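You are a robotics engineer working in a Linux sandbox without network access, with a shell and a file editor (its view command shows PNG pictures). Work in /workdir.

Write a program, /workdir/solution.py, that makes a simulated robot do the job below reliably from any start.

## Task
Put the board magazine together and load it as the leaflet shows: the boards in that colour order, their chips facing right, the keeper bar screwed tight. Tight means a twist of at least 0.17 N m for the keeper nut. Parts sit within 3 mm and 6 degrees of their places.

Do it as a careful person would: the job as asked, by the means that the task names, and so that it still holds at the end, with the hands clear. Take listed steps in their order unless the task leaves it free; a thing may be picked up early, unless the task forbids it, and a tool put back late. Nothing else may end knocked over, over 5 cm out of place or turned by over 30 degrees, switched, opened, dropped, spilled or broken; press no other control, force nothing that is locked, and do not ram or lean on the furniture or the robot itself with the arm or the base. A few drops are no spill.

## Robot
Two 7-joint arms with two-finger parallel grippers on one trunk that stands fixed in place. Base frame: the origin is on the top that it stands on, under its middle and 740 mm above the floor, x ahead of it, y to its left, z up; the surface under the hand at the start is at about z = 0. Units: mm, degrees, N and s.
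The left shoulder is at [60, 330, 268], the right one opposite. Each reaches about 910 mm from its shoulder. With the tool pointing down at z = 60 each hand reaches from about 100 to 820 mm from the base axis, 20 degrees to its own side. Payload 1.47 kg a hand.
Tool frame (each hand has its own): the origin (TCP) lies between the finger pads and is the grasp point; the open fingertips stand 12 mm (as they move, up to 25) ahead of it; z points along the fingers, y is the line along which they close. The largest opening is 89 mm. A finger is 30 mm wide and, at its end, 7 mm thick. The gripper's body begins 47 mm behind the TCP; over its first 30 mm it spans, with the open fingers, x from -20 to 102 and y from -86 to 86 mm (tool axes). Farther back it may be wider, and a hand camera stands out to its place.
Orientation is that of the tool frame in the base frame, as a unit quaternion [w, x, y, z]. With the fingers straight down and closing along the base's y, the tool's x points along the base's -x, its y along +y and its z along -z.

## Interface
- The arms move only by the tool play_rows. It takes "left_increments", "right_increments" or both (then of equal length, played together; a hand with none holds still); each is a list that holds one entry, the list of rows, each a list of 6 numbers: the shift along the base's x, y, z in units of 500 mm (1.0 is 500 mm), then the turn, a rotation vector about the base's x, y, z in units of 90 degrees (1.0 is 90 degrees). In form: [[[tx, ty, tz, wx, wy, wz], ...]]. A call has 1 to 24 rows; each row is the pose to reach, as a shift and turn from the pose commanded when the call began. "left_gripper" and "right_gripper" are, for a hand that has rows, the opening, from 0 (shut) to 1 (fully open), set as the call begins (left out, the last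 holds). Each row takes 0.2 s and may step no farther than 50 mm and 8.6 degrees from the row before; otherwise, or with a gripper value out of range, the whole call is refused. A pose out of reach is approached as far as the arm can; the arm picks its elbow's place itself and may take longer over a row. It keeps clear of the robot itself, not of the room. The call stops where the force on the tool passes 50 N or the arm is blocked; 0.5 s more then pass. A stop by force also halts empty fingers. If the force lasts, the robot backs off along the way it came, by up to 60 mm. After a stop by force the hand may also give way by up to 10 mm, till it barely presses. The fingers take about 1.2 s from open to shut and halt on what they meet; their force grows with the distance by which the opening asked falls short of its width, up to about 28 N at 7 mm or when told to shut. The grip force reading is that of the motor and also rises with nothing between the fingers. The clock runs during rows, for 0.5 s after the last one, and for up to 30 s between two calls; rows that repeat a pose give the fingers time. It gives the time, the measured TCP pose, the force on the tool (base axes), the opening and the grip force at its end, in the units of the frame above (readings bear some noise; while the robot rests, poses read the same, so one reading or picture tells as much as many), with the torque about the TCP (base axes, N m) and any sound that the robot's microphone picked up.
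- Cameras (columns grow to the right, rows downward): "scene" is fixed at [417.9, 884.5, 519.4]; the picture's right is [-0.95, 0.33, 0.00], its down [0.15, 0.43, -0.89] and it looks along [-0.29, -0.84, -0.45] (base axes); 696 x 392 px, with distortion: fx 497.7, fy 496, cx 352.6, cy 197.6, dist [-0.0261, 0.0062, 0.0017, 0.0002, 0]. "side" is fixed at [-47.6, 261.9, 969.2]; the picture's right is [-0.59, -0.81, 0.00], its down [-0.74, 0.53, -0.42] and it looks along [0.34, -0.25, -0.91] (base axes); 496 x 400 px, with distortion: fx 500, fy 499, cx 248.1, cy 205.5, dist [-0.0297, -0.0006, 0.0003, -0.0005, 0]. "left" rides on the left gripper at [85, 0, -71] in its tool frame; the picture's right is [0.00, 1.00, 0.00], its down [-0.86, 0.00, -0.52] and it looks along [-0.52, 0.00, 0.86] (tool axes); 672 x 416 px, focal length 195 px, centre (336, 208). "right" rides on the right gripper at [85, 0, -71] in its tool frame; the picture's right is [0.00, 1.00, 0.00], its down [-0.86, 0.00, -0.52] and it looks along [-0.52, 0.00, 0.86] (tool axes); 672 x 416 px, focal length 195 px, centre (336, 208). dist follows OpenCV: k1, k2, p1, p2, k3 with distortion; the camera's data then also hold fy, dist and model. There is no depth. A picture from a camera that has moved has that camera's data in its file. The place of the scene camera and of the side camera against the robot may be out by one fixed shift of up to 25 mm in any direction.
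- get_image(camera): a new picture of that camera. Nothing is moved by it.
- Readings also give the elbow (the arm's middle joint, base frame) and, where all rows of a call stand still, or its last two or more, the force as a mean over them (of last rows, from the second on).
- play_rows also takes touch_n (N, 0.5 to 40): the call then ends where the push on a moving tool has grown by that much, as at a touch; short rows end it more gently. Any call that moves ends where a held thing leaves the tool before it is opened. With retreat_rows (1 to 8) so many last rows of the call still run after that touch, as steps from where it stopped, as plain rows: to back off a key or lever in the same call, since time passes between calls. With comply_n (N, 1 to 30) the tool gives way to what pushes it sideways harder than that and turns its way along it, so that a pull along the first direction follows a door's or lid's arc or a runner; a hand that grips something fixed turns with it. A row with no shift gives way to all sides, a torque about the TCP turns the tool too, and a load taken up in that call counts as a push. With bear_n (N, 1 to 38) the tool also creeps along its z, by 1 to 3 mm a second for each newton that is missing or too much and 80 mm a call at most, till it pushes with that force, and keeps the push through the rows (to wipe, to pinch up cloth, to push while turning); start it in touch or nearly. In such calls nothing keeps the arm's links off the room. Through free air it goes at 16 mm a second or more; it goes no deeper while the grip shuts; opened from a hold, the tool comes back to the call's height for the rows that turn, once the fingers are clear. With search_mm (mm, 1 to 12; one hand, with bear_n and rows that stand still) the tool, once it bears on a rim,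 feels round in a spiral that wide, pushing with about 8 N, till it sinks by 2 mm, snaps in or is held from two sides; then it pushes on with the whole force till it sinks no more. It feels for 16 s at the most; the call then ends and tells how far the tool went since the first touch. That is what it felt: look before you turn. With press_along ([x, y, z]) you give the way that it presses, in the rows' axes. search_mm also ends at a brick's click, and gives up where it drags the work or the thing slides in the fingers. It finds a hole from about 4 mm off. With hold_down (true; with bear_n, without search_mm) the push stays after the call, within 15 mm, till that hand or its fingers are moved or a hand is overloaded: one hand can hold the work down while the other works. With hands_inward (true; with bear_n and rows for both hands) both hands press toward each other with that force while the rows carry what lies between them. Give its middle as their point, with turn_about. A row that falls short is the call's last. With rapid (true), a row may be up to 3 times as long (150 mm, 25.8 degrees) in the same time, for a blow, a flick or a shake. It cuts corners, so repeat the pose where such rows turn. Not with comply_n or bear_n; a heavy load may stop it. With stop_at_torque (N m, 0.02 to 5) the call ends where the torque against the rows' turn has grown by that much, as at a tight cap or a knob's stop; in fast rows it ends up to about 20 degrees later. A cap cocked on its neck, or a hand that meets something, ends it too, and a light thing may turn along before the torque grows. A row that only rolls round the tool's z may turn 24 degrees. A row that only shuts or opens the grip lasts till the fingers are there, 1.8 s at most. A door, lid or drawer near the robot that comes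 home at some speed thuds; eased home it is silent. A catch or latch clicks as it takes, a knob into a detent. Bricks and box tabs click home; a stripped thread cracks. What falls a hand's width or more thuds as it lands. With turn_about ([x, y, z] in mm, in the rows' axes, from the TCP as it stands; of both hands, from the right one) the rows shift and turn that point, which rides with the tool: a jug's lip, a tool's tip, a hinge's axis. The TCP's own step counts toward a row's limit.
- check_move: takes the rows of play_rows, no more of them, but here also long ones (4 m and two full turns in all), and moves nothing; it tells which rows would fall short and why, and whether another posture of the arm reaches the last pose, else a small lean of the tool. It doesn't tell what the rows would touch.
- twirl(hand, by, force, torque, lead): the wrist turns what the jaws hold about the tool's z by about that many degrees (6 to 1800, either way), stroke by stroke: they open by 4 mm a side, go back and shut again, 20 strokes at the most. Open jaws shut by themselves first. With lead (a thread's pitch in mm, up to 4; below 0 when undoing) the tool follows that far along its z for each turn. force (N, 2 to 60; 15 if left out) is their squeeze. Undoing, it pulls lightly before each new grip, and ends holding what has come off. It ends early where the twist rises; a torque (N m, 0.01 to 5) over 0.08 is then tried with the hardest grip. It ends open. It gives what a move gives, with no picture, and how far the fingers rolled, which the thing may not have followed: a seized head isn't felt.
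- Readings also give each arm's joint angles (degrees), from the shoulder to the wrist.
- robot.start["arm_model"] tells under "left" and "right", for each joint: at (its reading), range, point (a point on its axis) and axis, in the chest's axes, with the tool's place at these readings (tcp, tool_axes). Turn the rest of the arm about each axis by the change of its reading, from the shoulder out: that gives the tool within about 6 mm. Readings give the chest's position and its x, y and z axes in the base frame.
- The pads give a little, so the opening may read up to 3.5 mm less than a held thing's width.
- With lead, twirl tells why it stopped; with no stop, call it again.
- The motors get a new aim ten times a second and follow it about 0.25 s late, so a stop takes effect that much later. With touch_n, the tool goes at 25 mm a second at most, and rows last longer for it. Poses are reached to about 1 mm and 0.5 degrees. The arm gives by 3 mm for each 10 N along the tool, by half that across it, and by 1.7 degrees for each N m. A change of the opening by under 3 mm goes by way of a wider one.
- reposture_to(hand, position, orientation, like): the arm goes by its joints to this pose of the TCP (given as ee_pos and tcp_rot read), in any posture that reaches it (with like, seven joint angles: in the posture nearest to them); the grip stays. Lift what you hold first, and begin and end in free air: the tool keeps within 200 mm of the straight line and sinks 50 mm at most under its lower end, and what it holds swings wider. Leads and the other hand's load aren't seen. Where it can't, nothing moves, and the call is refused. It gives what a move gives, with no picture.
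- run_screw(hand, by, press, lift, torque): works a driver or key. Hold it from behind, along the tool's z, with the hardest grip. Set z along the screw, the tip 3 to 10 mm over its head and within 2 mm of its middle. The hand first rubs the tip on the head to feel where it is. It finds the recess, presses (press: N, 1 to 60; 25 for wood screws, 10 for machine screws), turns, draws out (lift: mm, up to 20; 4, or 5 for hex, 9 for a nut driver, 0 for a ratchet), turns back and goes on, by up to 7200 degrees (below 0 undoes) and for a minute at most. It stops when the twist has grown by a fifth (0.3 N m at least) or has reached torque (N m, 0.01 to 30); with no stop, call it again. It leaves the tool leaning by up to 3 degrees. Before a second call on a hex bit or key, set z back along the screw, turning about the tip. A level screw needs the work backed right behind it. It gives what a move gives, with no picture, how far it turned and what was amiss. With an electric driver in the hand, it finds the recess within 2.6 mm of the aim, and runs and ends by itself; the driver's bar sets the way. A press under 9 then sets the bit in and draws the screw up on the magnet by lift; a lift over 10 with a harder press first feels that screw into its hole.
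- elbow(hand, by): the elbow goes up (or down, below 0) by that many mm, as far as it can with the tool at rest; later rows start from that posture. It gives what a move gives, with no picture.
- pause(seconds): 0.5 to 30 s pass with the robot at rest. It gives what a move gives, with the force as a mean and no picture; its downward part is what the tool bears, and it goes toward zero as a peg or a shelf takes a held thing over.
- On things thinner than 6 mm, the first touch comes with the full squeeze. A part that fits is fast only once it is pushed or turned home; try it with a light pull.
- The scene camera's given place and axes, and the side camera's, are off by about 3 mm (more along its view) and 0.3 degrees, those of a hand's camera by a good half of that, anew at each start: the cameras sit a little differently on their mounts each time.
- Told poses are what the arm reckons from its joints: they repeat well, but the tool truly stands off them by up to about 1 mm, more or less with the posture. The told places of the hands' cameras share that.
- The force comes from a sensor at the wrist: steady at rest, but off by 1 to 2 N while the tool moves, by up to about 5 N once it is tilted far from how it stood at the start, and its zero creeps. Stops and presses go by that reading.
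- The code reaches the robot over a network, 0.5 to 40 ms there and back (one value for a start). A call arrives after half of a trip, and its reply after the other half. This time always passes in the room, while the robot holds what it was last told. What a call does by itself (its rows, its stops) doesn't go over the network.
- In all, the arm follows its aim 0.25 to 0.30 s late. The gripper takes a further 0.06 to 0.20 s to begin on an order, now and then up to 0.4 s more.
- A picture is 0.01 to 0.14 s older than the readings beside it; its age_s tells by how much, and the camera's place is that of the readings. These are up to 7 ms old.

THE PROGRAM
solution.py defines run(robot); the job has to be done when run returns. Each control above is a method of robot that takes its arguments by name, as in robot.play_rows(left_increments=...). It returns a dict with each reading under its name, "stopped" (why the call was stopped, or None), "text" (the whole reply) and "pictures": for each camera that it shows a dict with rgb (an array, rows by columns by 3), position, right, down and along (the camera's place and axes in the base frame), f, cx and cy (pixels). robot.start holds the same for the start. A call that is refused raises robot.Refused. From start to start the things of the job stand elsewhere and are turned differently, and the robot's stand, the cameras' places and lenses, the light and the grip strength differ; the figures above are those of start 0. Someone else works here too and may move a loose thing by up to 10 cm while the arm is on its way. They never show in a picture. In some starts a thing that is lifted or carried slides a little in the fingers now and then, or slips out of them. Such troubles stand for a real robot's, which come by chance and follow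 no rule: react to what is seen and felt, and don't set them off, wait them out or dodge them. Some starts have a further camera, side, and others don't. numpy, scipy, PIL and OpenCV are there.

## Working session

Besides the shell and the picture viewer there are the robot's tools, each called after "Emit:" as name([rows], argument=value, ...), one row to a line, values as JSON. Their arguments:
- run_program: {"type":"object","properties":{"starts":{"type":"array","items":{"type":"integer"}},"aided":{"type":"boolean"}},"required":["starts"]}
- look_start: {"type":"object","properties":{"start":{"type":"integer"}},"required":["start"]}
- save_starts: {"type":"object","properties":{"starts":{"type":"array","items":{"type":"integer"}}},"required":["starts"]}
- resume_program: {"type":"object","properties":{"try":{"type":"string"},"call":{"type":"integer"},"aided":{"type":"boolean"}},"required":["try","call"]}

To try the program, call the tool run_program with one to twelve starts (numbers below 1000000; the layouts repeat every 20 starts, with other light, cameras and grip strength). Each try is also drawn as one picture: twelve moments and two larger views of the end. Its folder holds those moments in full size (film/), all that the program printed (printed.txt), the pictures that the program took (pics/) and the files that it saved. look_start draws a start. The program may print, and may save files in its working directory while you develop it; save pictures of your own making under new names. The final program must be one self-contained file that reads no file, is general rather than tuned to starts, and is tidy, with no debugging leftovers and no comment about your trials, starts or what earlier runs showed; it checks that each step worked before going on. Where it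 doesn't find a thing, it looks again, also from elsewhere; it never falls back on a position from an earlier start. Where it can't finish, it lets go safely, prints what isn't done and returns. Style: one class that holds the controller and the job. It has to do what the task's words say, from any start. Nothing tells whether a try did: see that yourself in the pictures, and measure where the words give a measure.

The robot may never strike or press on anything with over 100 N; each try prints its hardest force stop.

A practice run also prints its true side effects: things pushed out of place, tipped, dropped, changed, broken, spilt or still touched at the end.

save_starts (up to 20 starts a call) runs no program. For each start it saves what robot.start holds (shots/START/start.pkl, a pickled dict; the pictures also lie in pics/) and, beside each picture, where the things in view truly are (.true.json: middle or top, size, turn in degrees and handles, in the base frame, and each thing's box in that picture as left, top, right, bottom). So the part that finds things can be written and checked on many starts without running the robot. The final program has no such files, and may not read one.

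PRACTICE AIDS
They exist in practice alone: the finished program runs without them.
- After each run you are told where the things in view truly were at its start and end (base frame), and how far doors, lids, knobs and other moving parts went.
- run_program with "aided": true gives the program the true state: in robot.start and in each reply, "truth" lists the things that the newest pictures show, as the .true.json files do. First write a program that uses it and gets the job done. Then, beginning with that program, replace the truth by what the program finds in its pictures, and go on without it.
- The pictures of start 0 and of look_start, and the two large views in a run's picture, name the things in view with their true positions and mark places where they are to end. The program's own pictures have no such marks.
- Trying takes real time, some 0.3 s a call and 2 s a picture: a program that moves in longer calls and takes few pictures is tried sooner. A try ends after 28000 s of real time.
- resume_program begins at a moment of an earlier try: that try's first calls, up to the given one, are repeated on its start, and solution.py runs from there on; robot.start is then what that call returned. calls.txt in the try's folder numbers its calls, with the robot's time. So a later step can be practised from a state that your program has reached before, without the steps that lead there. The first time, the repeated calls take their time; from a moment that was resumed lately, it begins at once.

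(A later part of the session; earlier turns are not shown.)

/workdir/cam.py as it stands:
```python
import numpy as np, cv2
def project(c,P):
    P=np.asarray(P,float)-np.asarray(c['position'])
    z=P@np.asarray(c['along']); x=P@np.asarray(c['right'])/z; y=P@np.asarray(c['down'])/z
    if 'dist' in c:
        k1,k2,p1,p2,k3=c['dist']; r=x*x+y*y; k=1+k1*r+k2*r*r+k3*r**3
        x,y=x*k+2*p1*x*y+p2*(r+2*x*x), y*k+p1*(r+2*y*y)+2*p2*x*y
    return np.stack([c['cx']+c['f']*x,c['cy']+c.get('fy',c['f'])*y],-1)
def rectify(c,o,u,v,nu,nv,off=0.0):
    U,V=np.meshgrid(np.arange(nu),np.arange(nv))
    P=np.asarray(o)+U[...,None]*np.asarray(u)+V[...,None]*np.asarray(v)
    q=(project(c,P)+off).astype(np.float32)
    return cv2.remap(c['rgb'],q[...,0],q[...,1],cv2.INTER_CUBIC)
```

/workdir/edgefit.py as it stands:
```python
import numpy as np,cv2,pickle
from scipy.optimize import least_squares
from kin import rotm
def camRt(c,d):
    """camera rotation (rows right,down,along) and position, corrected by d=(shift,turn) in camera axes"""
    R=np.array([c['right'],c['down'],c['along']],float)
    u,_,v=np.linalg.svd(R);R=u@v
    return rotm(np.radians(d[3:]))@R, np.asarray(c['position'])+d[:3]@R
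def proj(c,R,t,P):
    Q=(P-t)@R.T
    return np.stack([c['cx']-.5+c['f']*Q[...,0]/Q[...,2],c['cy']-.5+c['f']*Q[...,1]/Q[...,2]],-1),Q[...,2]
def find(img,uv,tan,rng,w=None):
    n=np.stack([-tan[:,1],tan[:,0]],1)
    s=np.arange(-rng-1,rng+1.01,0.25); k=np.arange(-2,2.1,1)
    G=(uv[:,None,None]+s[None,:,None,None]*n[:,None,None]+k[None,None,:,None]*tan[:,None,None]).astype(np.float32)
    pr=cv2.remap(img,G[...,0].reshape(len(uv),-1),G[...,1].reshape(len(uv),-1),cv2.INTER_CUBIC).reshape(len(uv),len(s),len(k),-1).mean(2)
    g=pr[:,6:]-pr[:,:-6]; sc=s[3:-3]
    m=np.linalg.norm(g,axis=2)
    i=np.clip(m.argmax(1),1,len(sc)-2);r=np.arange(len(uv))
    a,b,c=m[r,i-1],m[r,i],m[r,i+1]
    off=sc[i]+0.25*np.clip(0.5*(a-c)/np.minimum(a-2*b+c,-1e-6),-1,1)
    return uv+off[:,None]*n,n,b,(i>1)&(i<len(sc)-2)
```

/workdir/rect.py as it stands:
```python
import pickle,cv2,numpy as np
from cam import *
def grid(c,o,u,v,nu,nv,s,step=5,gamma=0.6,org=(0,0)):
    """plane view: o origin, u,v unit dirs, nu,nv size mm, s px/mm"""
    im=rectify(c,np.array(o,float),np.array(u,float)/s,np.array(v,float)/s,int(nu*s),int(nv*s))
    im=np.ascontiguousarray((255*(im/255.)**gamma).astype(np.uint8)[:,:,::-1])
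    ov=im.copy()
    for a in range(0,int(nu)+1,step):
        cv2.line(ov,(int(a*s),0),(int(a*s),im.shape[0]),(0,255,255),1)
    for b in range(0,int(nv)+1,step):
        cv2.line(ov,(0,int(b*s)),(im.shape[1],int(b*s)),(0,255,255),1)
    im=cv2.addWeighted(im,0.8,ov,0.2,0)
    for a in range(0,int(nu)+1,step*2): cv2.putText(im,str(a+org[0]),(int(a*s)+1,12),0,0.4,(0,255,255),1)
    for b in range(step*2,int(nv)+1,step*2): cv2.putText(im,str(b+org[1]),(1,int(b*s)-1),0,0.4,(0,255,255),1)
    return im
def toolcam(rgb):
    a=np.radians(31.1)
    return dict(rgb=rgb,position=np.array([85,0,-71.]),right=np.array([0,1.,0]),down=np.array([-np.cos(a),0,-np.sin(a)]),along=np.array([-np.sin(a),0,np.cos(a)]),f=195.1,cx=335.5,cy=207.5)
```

```bash
cd /workdir; grep -E "bear|search|left \[|stopped" $(ls -d runs/* | tail -1)/log.txt | sed -e 's/J \[[^]]*\]//' -e 's/stopped in row [0-9]* ([a-z]* hand)://' | cut -c1-170
```

```text
19.1 l bear [197.4 120.5  93.9]  F [0.2, 5.8, 4.3] T [-0.15, -0.01, 0.01] op 7.2  
   left [0.2 0.7 7.6] contact x,y -1.0232558139534884 -131.99999999999997
21.9 l search [198.2 119.6  85.7]  F [-0.2, -1.0, 0.0] T [0.04, 0.02, 0.0] op 7.2  {'stopped': ' it sank and bears again, or is held from two sides; the commanded pose is
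   left [ 1.  -0.2 -0.6]
23.5 l bear [198.3 119.5  85.7]  F [-1.2, 1.8, 5.8] T [0.06, 0.08, -0.01] op 7.2  
   left [ 1.1 -0.3 -0.6] contact x,y 1.1034482758620676 -12.0
41.5 l bear [271.3 118.2  98.1]  F [0.0, 1.3, 4.6] T [0.06, 0.01, -0.01] op 7.2  
   left [ 0.5 -0.8 11.9] contact x,y -2.173913043478261 -7.304347826086959
52.7 l search [269.2 119.3  85.1]  F [-0.1, 0.3, 0.7] T [0.06, 0.01, 0.03] op 7.2  {'stopped': ' it sank and bears again, or is held from two sides; the commanded pose is
   left [-1.6  0.3 -1.1]
54.3 l bear [269.5 119.1  85.1]  F [-1.2, 1.5, 5.3] T [0.08, 0.07, 0.02] op 7.2  
   left [-1.3  0.1 -1.1] contact x,y 3.094339622641508 -5.283018867924529
68.5 r  [197.7 -80.7  59.4] e[-0.3 -0.7  3.4] r[ 0.   -0.14  0.27] F [-0.8, -0.3, 0.5] T [0.04, -0.08, -0.01] op 15.6  {'stopped': " the force on the tool changed by as m
83.1 r bear [210.   25.1 110.5]  F [-0.4, -0.8, 4.4] T [0.02, 0.1, 0.02] op 4.0  
   left [ 0.5  0.6 17.1] contact x,y -18.36363636363636 13.272727272727273
92.4 r search [211.5  23.  111. ]  F [-0.5, 1.2, -0.1] T [0.07, -0.03, -0.03] op 4.0  {'stopped': ' it sank and bears again, or is held from two sides; the commanded pose
   left [ 2.  -1.5 17.6]
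95.4 r bear [211.7  24.  110.7]  F [-0.5, 0.1, 4.3] T [0.07, 0.1, -0.1] op 4.0  
   left [ 2.2 -0.5 17.3] contact x,y -17.674418604651162 15.16279069767442
103.0 r search [207.6  25.  110.7]  F [0.6, -0.6, 0.5] T [0.05, 0.01, -0.01] op 4.0  {'stopped': ' it sank and bears again, or is held from two sides; the commanded pose 
   left [-1.9  0.5 17.3]
105.8 r bear [208.2  25.4 110.8]  F [-0.1, -2.2, 4.9] T [-0.1, 0.03, -0.04] op 4.0  
   left [-1.3  0.9 17.4] contact x,y -5.142857142857142 1.1428571428571446
122.6 r search [207.9  23.8 110.9]  F [-0.2, -3.4, 7.6] T [-0.05, -0.01, -0.42] op 4.4  {'the right tool went since the first touch': [-0.3, -1.5, 0.1]}
   left [-1.6 -0.7 17.5]
125.5 r bear [207.4  24.2 110.8]  F [0.4, -2.3, 5.0] T [0.0, -0.03, -0.27] op 4.0  
   left [-2.1 -0.3 17.4] contact x,y 2.1599999999999993 22.08
132.5 r search [205.9  20.2 111.8]  F [1.8, 1.8, -0.1] T [0.05, -0.09, 0.03] op 4.0  {'stopped': ' it sank and bears again, or is held from two sides; the commanded pose 
   left [-3.6 -4.3 18.4]
135.4 r bear [206.2  21.7 111.2]  F [0.4, 1.8, 5.5] T [0.03, -0.02, -0.01] op 4.0  
   left [-3.3 -2.8 17.8] contact x,y 0.14545454545454495 -10.254545454545456
152.2 r search [207.4  22.7 110.9]  F [1.9, -0.9, 6.3] T [0.02, -0.02, -0.23] op 4.0  {'the right tool went since the first touch': [0.9, 0.8, -0.3]}
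   left [-2.1 -1.8 17.5]
155.2 r bear [207.4  22.7 110.9]  F [1.4, -0.9, 6.8] T [-0.08, -0.02, -0.19] op 4.0  
   left [-2.1 -1.8 17.5] contact x,y -6.941176470588234 -5.411764705882352
171.9 r search [209.9  21.  110.7]  F [0.4, 1.8, 5.5] T [0.07, 0.11, -0.04] op 4.0  {'the right tool went since the first touch': [2.5, -1.5, -0.2]}
   left [ 0.4 -3.5 17.3]
195.6 r bear [257.2 216.  110.8]  F [-1.2, -3.2, 5.7] T [-0.04, -0.04, 0.0] op 4.0  
   left [ 0.4  0.5 15.7] contact x,y 17.12280701754386 19.929824561403514
212.5 r search [258.6 216.5 110.9]  F [-2.5, -5.6, 6.6] T [-0.16, 0.05, -0.03] op 4.0  {'the right tool went since the first touch': [1.5, 0.7, 0.2]}
   left [ 1.8  1.  15.8]
215.2 r bear [258.7 216.6 110.9]  F [-2.5, -5.9, 6.6] T [-0.13, 0.05, -0.04] op 4.0  
   left [ 1.9  1.1 15.8] contact x,y 10.606060606060607 23.21212121212122
232.0 r search [258.6 217.  110.9]  F [-1.5, -8.0, 10.5] T [-0.2, -0.14, -0.03] op 4.0  {'the right tool went since the first touch': [-0.1, 0.5, 0.0]}
   left [ 1.8  1.5 15.8]
234.8 r bear [258.7 217.  110.9]  F [-0.6, -5.5, 5.8] T [-0.13, -0.13, 0.07] op 4.0  
   left [ 1.9  1.5 15.8] contact x,y 27.37931034482759 23.10344827586207
251.5 r search [258.3 217.8 111. ]  F [-0.9, -7.2, 9.0] T [-0.28, -0.18, 0.07] op 4.0  {'the right tool went since the first touch': [-0.5, 0.7, 0.1]}
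   left [ 1.5  2.3 15.9]
254.3 r bear [258.  218.  111.1]  F [0.0, -5.9, 5.8] T [-0.12, -0.11, 0.09] op 4.0  
   left [ 1.2  2.5 16. ] contact x,y 18.96551724137931 28.13793103448277
271.1 r search [258.8 216.8 111.1]  F [-1.5, -1.4, 5.1] T [0.06, -0.03, -0.19] op 4.0  {'the right tool went since the first touch': [1.0, -0.9, 0.0]}
   left [ 2.   1.3 16. ]
273.8 r bear [258.7 216.3 110.9]  F [-0.6, -2.4, 4.8] T [-0.08, -0.01, -0.07] op 4.0  
   left [ 1.9  0.8 15.8] contact x,y 8.083333333333334 7.333333333333331
290.6 r search [259.  217.8 111.1]  F [-1.1, -3.9, 6.9] T [-0.1, -0.09, -0.06] op 4.0  {'the right tool went since the first touch': [0.2, 1.3, 0.3]}
   left [ 2.2  2.3 16. ]
293.4 r bear [258.9 216.9 111. ]  F [-1.1, -3.6, 6.0] T [-0.05, -0.06, -0.04] op 4.0  
   left [ 2.1  1.4 15.9] contact x,y 18.8 20.46666666666667
310.1 r search [259.4 219.3 111.5]  F [-1.5, -6.1, 8.6] T [-0.15, -0.01, 0.17] op 4.0  {'the right tool went since the first touch': [0.4, 2.0, 0.5]}
   left [ 2.6  3.8 16.4]
332.2 r bear [234.4 197.  129. ]  F [0.2, 1.5, 2.1] T [0.1, 0.06, -0.03] op 6.8  
   left [0. 0. 0.] contact x,y -38.19047619047619 -24.523809523809522
353.5 r bear [234.  175.4 129.5]  F [-0.6, 1.0, -0.5] T [0.21, -0.03, -0.02] op 6.8  
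   left [0.  0.4 1.1] contact x,y 181.2 218.0
374.8 r bear [234.1 153.5 130. ]  F [-0.3, 0.4, -0.3] T [0.06, -0.06, 0.0] op 6.8  
   left [0.1 0.5 0.9] contact x,y 180.6 39.19999999999999
395.8 r bear [233.5 131.4 129.3]  F [-0.1, 0.0, -0.3] T [0.06, -0.06, 0.0] op 6.8  
   left [-0.4  0.4  0.3] contact x,y 140.2 120.0
419.8 l bear [234.  109.5 133. ]  F [0.9, 3.8, 1.7] T [0.2, -0.06, -0.1] op 7.2  
   left [0.3 0.5 4. ] contact x,y -18.176470588235297 -108.11764705882351
421.6 l bear [234.  109.5 128.7]  F [-0.4, 5.7, 6.2] T [0.21, -0.08, -0.1] op 7.2  
   left [ 0.3  0.5 -0.3] contact x,y 19.419354838709676 -58.98387096774194
443.4 l bear [234.7  87.7 129. ]  F [-2.2, 3.1, 5.4] T [0.22, 0.04, -0.04] op 7.2  
   left [ 0.6  0.7 -0.1] contact x,y 33.74074074074074 -17.240740740740744
464.5 l bear [233.8  65.5 128.3]  F [-0.3, 4.3, 3.3] T [0.23, -0.03, -0.02] op 7.2  
   left [-0.3  0.5 -0.5] contact x,y 18.272727272727273 -61.9090909090909
485.9 l bear [233.9  43.6 128.6]  F [0.0, 3.5, 2.6] T [0.22, -0.02, -0.03] op 7.2  
   left [-0.1  0.6  0.1] contact x,y 7.692307692307692 -51.34615384615385
497.6 l  [318.8 119.   54.4] e[ 0.8 -1.  13.4] r[-0.13  0.03 -0.08] F [0.1, -0.1, 0.2] T [0.04, 0.03, -0.01] op 32.0  {'stopped': " the force on the tool changed by as mu
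```

```bash
cd /workdir; python3 - <<'E'
from rect import *
from edgefit import camRt
S=pickle.load(open('runs/004_start0/shots.pkl','rb'))
C,d=pickle.load(open('cal0.pkl','rb'))
def cal(c):
    R,t=camRt(c,d); return dict(c,position=t,right=R[0],down=R[1],along=R[2],cx=335.5,cy=207.5)
a=grid(cal(S['bside2']),[300+90,40+10,250+170],[-1,0,0],[0,0,-1],180,200,4,step=10,org=(-90,-170),gamma=0.6)
b=grid(cal(S['epside']),[300+60,40+25,250+170],[-1,0,0],[0,0,-1],180,200,4,step=10,org=(-60,-170),gamma=0.6)
f=cv2.imread('runs/007_start0/film.png'); print(f.shape)
cv2.imwrite('v/a.png',np.hstack([a,b]))
E
ls runs/007_start0/film
```

```text
(1000, 1280, 3)
00_0s.png
01_16s.png
02_39s.png
03_65s.png
04_83s.png
05_123s.png
06_181s.png
07_232s.png
08_291s.png
09_346s.png
10_428s.png
11_498s.png
```

View /workdir/v/a.png

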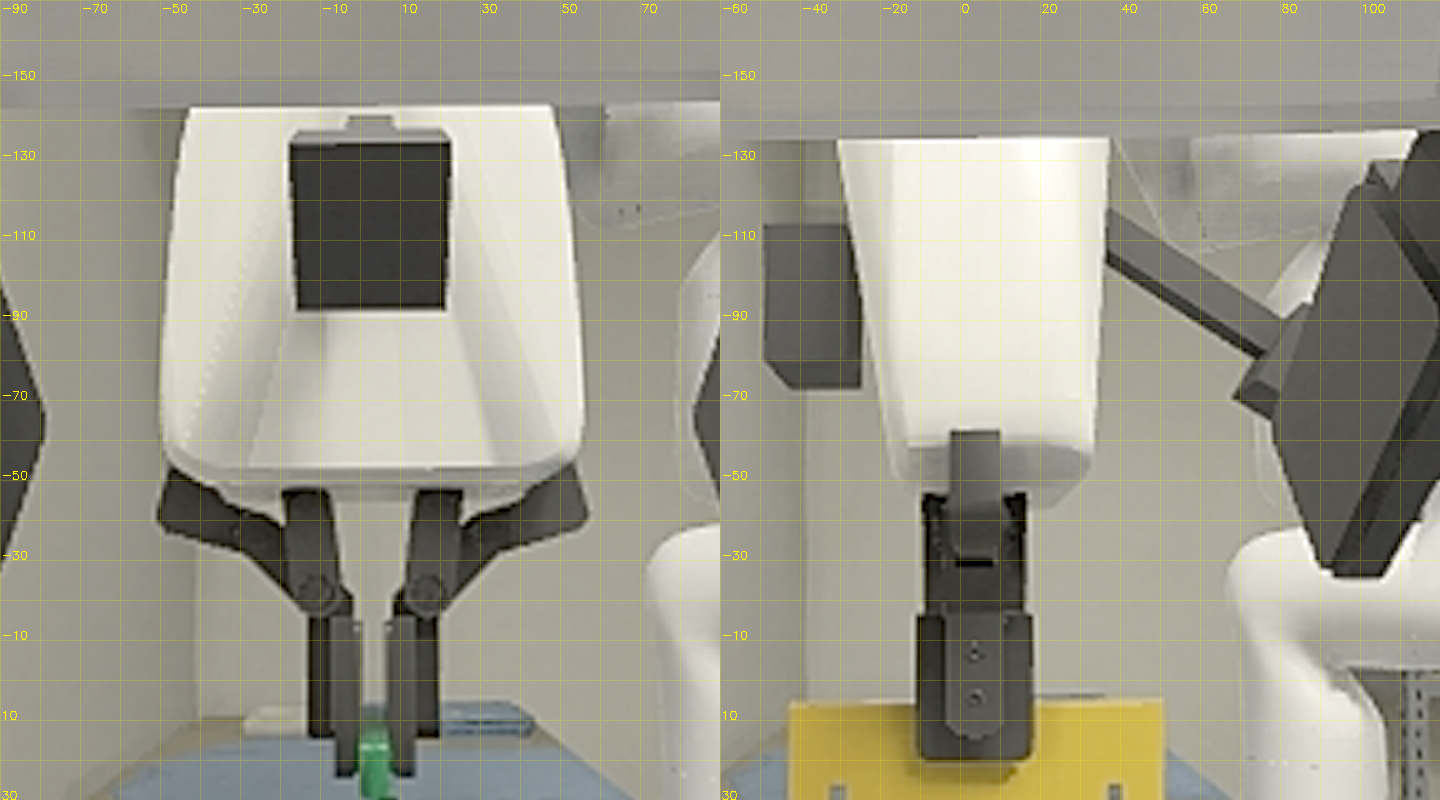

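View /workdir/runs/007_start0/film.png

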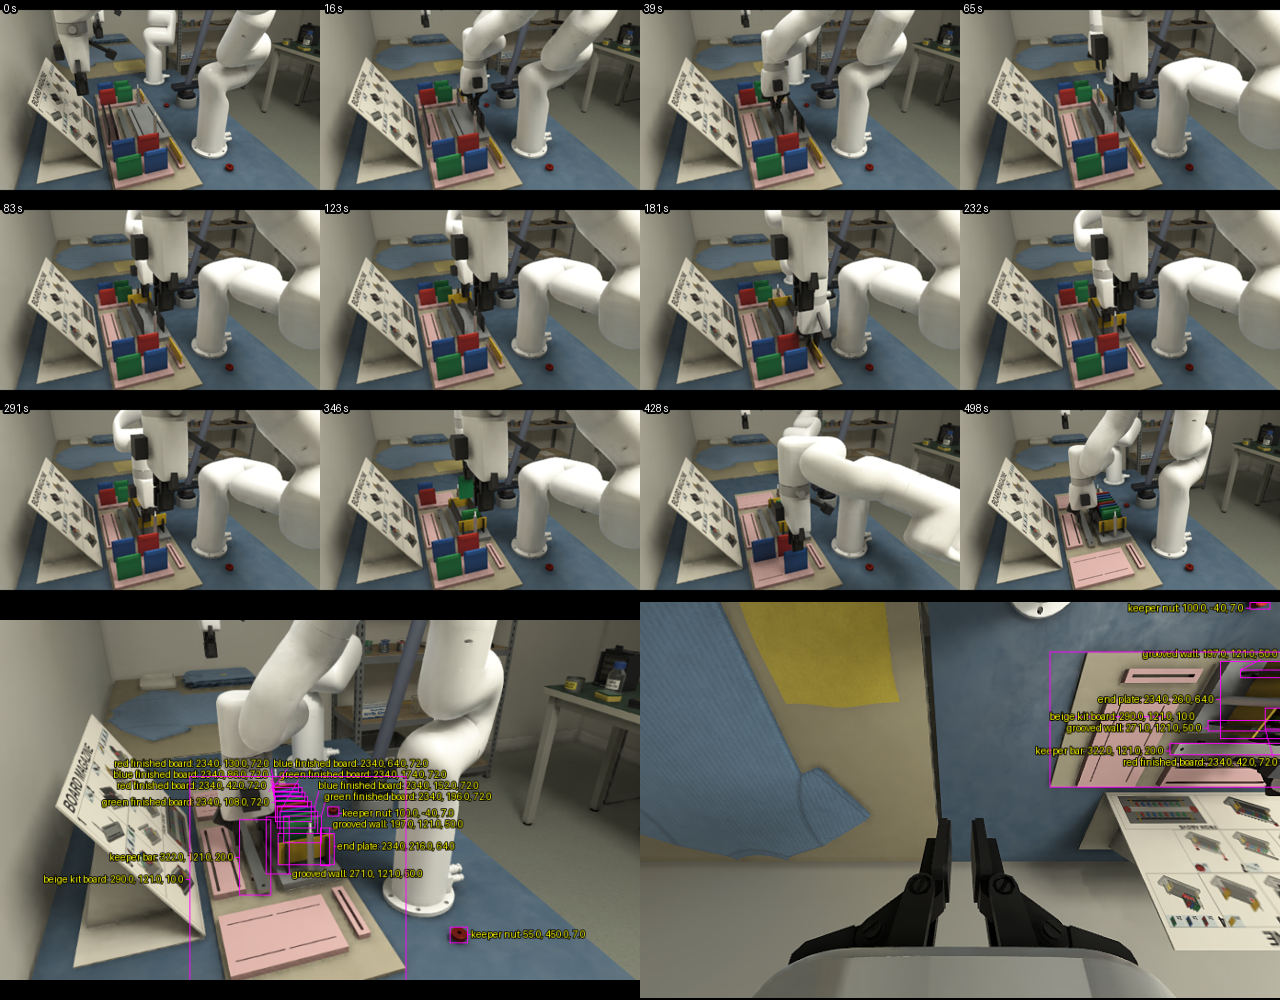

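```bash
cd /workdir
python3 - <<'E'
from rect import *
out=[]
for s,cam,y in ((0,'scene',0),(9,'scene',0),(10,'scene',0),(3,'scene',0)):
    c=pickle.load(open(f'shots/{s}/start.pkl','rb'))['pictures'][cam]
    out.append(grid(c,[-100,y,500],[1,0,0],[0,0,-1],250,520,1.3,step=20,org=(-100,-500),gamma=0.7))
S=pickle.load(open('runs/004_start0/shots.pkl','rb'))
out.append(grid(S['ep3'],[-100,0,500],[1,0,0],[0,0,-1],10,520,1.3,step=20,org=(-100,-500),gamma=0.7))
c=pickle.load(open(f'shots/10/start.pkl','rb'))['pictures']['side']
out.append(grid(c,[150,130,110],[0,-1,0],[-1,0,0],260,260,2.6,step=10,org=(-130,-150),gamma=0.7))
cv2.imwrite('v/a.png',np.hstack([o[:676] for o in out]))
E
tail -6 runs/007_start0/calls.txt
```

```text
204 487.4 s play_rows
205 488.5 s play_rows
206 491.7 s play_rows
207 492.9 s play_rows
208 492.9 s get_image
209 497.6 s play_rows
```

View /workdir/v/a.png

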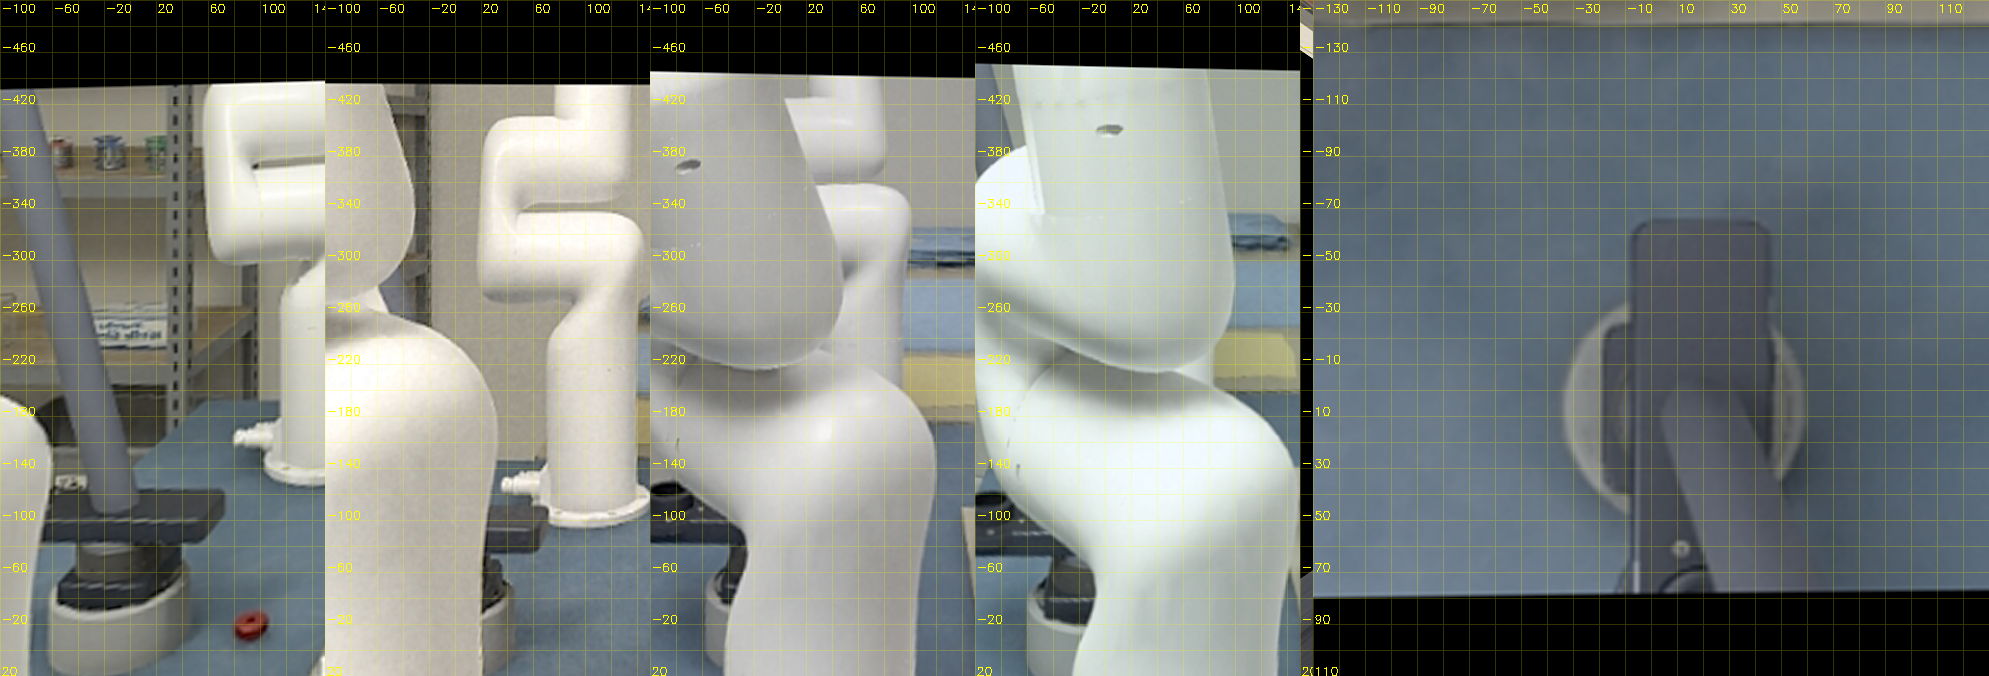

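```bash
cd /workdir && ls && cat base.py && cat job.py
```

```text
base.py
cal0.pkl
cam.py
edgefit.py
job.py
kin.py
meas.py
mont.py
pics
rect.py
runs
shots
show.py
solution.py
start0
truth.py
v
import numpy as np, cv2, pickle, time
from scipy.spatial.transform import Rotation as Rot
np.set_printoptions(precision=2,suppress=True,linewidth=200)
def quat2R(q):
    return Rot.from_quat([q[1],q[2],q[3],q[0]]).as_matrix()
def R2quat(R): return [float(x) for x in np.roll(Rot.from_matrix(R).as_quat(),1)]
DOWN=np.diag([-1.0,1.0,-1.0])
def Rz(d): return Rot.from_euler('z',d,degrees=True).as_matrix()
def Ry(d): return Rot.from_euler('y',d,degrees=True).as_matrix()
def Rx(d): return Rot.from_euler('x',d,degrees=True).as_matrix()
LOG=open('log.txt','w')
def log(*a): print(*a,file=LOG,flush=True)
class Ctl:
    def __init__(s,robot):
        s.r=robot; s.last=robot.start; s.n=0; s.shots={}
        s.cmd={h:s.pose(h) for h in('left','right')}
    def pose(s,h): return np.array(s.last[h+'_ee_pos'],float),quat2R(s.last[h+'_tcp_rot'])
    def rep(s,h,tag,p=None,R=None):
        L=s.last;q,Q=s.pose(h)
        extra={k:v for k,v in L.items() if not k.startswith(('left_','right_','chest','left joints','right joints')) and k not in('text','t','pictures','truth') and v is not None}
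        log(f"{L['t']:.1f}",h[0],tag,q,'' if p is None else f'e{q-p} r{Rot.from_matrix(Q@R.T).as_rotvec(degrees=True)}','F',L[h+'_contact_force'],'T',L[h+'_torque'],'op',L[h+'_opening'],'J',[int(j) for j in L[h+'_joint angles']],extra or '')
    def move(s,h,p,R=None,grip=None,step=45,hold=0,tag='',**kw):
        p0,R0=s.cmd[h]; p=np.array(p,float); R=R0 if R is None else R
        rv=Rot.from_matrix(R@R0.T).as_rotvec(degrees=True)
        n=max(1,int(np.ceil(max(np.linalg.norm(p-p0)/step,np.linalg.norm(rv)/8))))
        k=0
        while k<n:
            m=min(24-hold,n-k)
            rows=[list((p-p0)*j/n/500)+list(rv*j/n/90) for j in range(1,m+1)]
            if k+m==n: rows+= [rows[-1]]*hold
            a={h+'_increments':[[[float(x) for x in r] for r in rows]]}
            if grip is not None: a[h+'_gripper']=grip
            s.last=s.r.play_rows(**a,**kw); k+=m
            if s.last['stopped']: break
        s.cmd[h]=(p,R)
        if s.last['stopped'] or 'bear_n' in kw or 'comply_n' in kw: s.cmd[h]=s.pose(h)
        s.rep(h,tag,p,R)
        return s.last
    def settle(s,h,p,R,n=2):
        for i in range(n):
            q,Q=s.pose(h); c,C=s.cmd[h]
            s.move(h,c+(p-q),R@Q.T@C,hold=1,tag='settle')
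            q,Q=s.pose(h); log('   resid',q-p,Rot.from_matrix(Q@R.T).as_rotvec(degrees=True))
    def rel(s,h,d,**kw): return s.move(h,s.cmd[h][0]+np.array(d,float),**kw)
    def grip(s,h,mm):
        s.last=s.r.play_rows(**{h+'_increments':[[[0.]*6]*1],h+'_gripper':mm/88.8}); s.rep(h,'grip')
    def shot(s,cam,name,names=()):
        r=s.r.get_image(camera=cam)
        p=r['pictures'][cam]; p['tcp']={h:s.pose(h) for h in s.cmd}; s.shots[name]=p
        pickle.dump(s.shots,open('shots.pkl','wb'))
        T=r.get('truth') or []
        for t in (T['things'] if isinstance(T,dict) else T):
            if any(n in t['name'] for n in names): log('   TRUE',t['name'],t['centre'],t['yaw'],t['tilt'],t['foot_top_z'])
        return p
    def F(s,h): return np.array(s.last[h+'_contact_force']),np.array(s.last[h+'_torque'])
    def sync(s,h): s.cmd[h]=s.pose(h)
    def go(s,h,p,R=None,**kw):
        """free-air move; filters the estimate of the commanded pose"""
        kw.setdefault('hold',1)
        s.move(h,p,R,**kw)
        if not s.last['stopped']:
            s.k[h]=s.k.get(h,3)+1; a=max(0.15,1/s.k[h])
            (c,C),(q,Q)=s.cmd[h],s.pose(h)
            if np.linalg.norm(c-q)>1.8: a=1; s.k[h]=1
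            s.cmd[h]=(c+a*(q-c),Rot.from_rotvec(a*Rot.from_matrix(Q@C.T).as_rotvec()).as_matrix()@C)
    k={}
    def bear(s,h,n,rows,tag='bear',**kw):
        s.last=s.r.play_rows(**{h+'_increments':[[[0.]*6]*rows]},bear_n=n,**kw); s.sync(h); s.k[h]=0
        F,T=s.F(h)
        s.rep(h,tag)
        return s.pose(h)[0]
def run(robot):
    c=Ctl(robot)
    T=robot.start['truth']; T=T['things'] if isinstance(T,dict) else T
    bar=[t for t in T if t['name']=='keeper bar'][0]['centre']
    O=np.array([bar[0]-88,bar[1],0.])
    park={'left':[300,520,330],'right':[300,-450,330]}
    def insert(h,P,R,entry,lever,name):
        """P final TCP, entry: height above final where it may first touch"""
        c.go(h,P+[0,0,entry+12],R); c.shot(h,name+'a',[name.split('_')[0]])
        c.go(h,P+[0,0,entry+3],R)
        kw={'press_along':[0,0,-1]} if R[2,2]>-0.999 else {}
        for i in range(6):
            q=c.bear(h,6,min(24,int((c.pose(h)[0][2]-P[2])/2.5)+5),**kw)
            F,Tq=c.F(h); rz=-lever
            log('   left',q-P,'contact x,y',(rz*F[0]-1000*Tq[1])/max(F[2],.5),(1000*Tq[0]+rz*F[1])/max(F[2],.5))
            if q[2]<P[2]+1.5: break
            if F[2]<3: continue
            q=c.bear(h,10,2,tag='search',search_mm=3,**kw)
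            log('   left',q-P)
        c.shot(h,name+'b',[name.split('_')[0]])
    c.go('right',park['right'],DOWN)
    h='left';R=Rz(90)@DOWN
    for s,xh in ((-1,131),(1,161)):
        c.go(h,O+[xh-s,0,130],R,grip=20/88.8)
        c.rel(h,[0,0,-33],touch_n=5,hold=1)
        c.rel(h,[s,0,0],grip=11/88.8,hold=2)
        c.rel(h,[0,0,-17],touch_n=5,hold=1)
        c.grip(h,0); g=c.pose(h)[0]
        c.rel(h,[0,0,60],step=20)
        c.go(h,O+[s*36.8,0,140])
        insert(h,np.array([O[0]+s*36.8,g[1],g[2]+6]),R,14,72,f'wall_{s}')
        c.grip(h,16)
        c.go(h,c.pose(h)[0]+[0,0,60]);c.shot(h,f'w{s}d',['wall'])
    c.go(h,O+[0,0,220]); c.go(h,park['left'],DOWN)
    h='right';R=Rz(-90)@DOWN
    for s in (-1,1):
        d=-25*s
        c.go(h,O+[-36,s*225+d,200],R,grip=16/88.8)
        c.go(h,O+[-36,s*225+d,90],R)
        c.move(h,O+[-36,s*225+d,56],touch_n=5,hold=1)
        c.grip(h,0); g=c.pose(h)[0]
        c.rel(h,[0,0,40],step=20)
        c.go(h,O+[-36,s*225+d,215],R); c.shot(h,f'pl{s}',['plate'])
        P=np.array([O[0]-(g[1]-O[1]-s*225),O[1]+s*95.5,g[2]+34])
        c.go(h,[P[0],P[1],215],DOWN)
        insert(h,P,DOWN,44,48,f'plate_{s}')
        c.grip(h,12)
        c.go(h,c.pose(h)[0]+[0,0,110]);c.shot(h,f'p{s}d',['wall','plate'])
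    src=[(46,-200,'green'),(46,-280,'green'),(126,-280,'blue'),(126,-200,'red'),(126,280,'green'),(46,280,'blue'),(126,200,'blue'),(46,200,'red')]
    for i,(x,y,col) in enumerate(src):
        if i==4:
            c.go(h,park[h],DOWN); h='left'
        c.go(h,O+[x,y,200],DOWN,grip=26/88.8)
        c.go(h,O+[x,y,135],DOWN)
        c.move(h,O+[x,y,109],touch_n=5,hold=1)
        c.grip(h,0); g=c.pose(h)[0]
        c.rel(h,[0,0,30],step=20)
        c.go(h,O+[x,y,255],DOWN)
        P=np.array([g[0]-x,O[1]+77-22*i,g[2]+20])
        c.go(h,[P[0],P[1],255],DOWN)
        insert(h,P,DOWN,58,101,f'{col}_{i}')
        c.grip(h,13)
        c.go(h,c.pose(h)[0]+[0,0,70])
    R=Rz(90)@DOWN
    c.go(h,O+[88,0,200],R,grip=32/88.8)
    c.go(h,O+[88,0,150],R)
    c.shot(h,'boards',['board','wall','plate'])
    c.move(h,O+[84,0,41],touch_n=5,hold=1)
```

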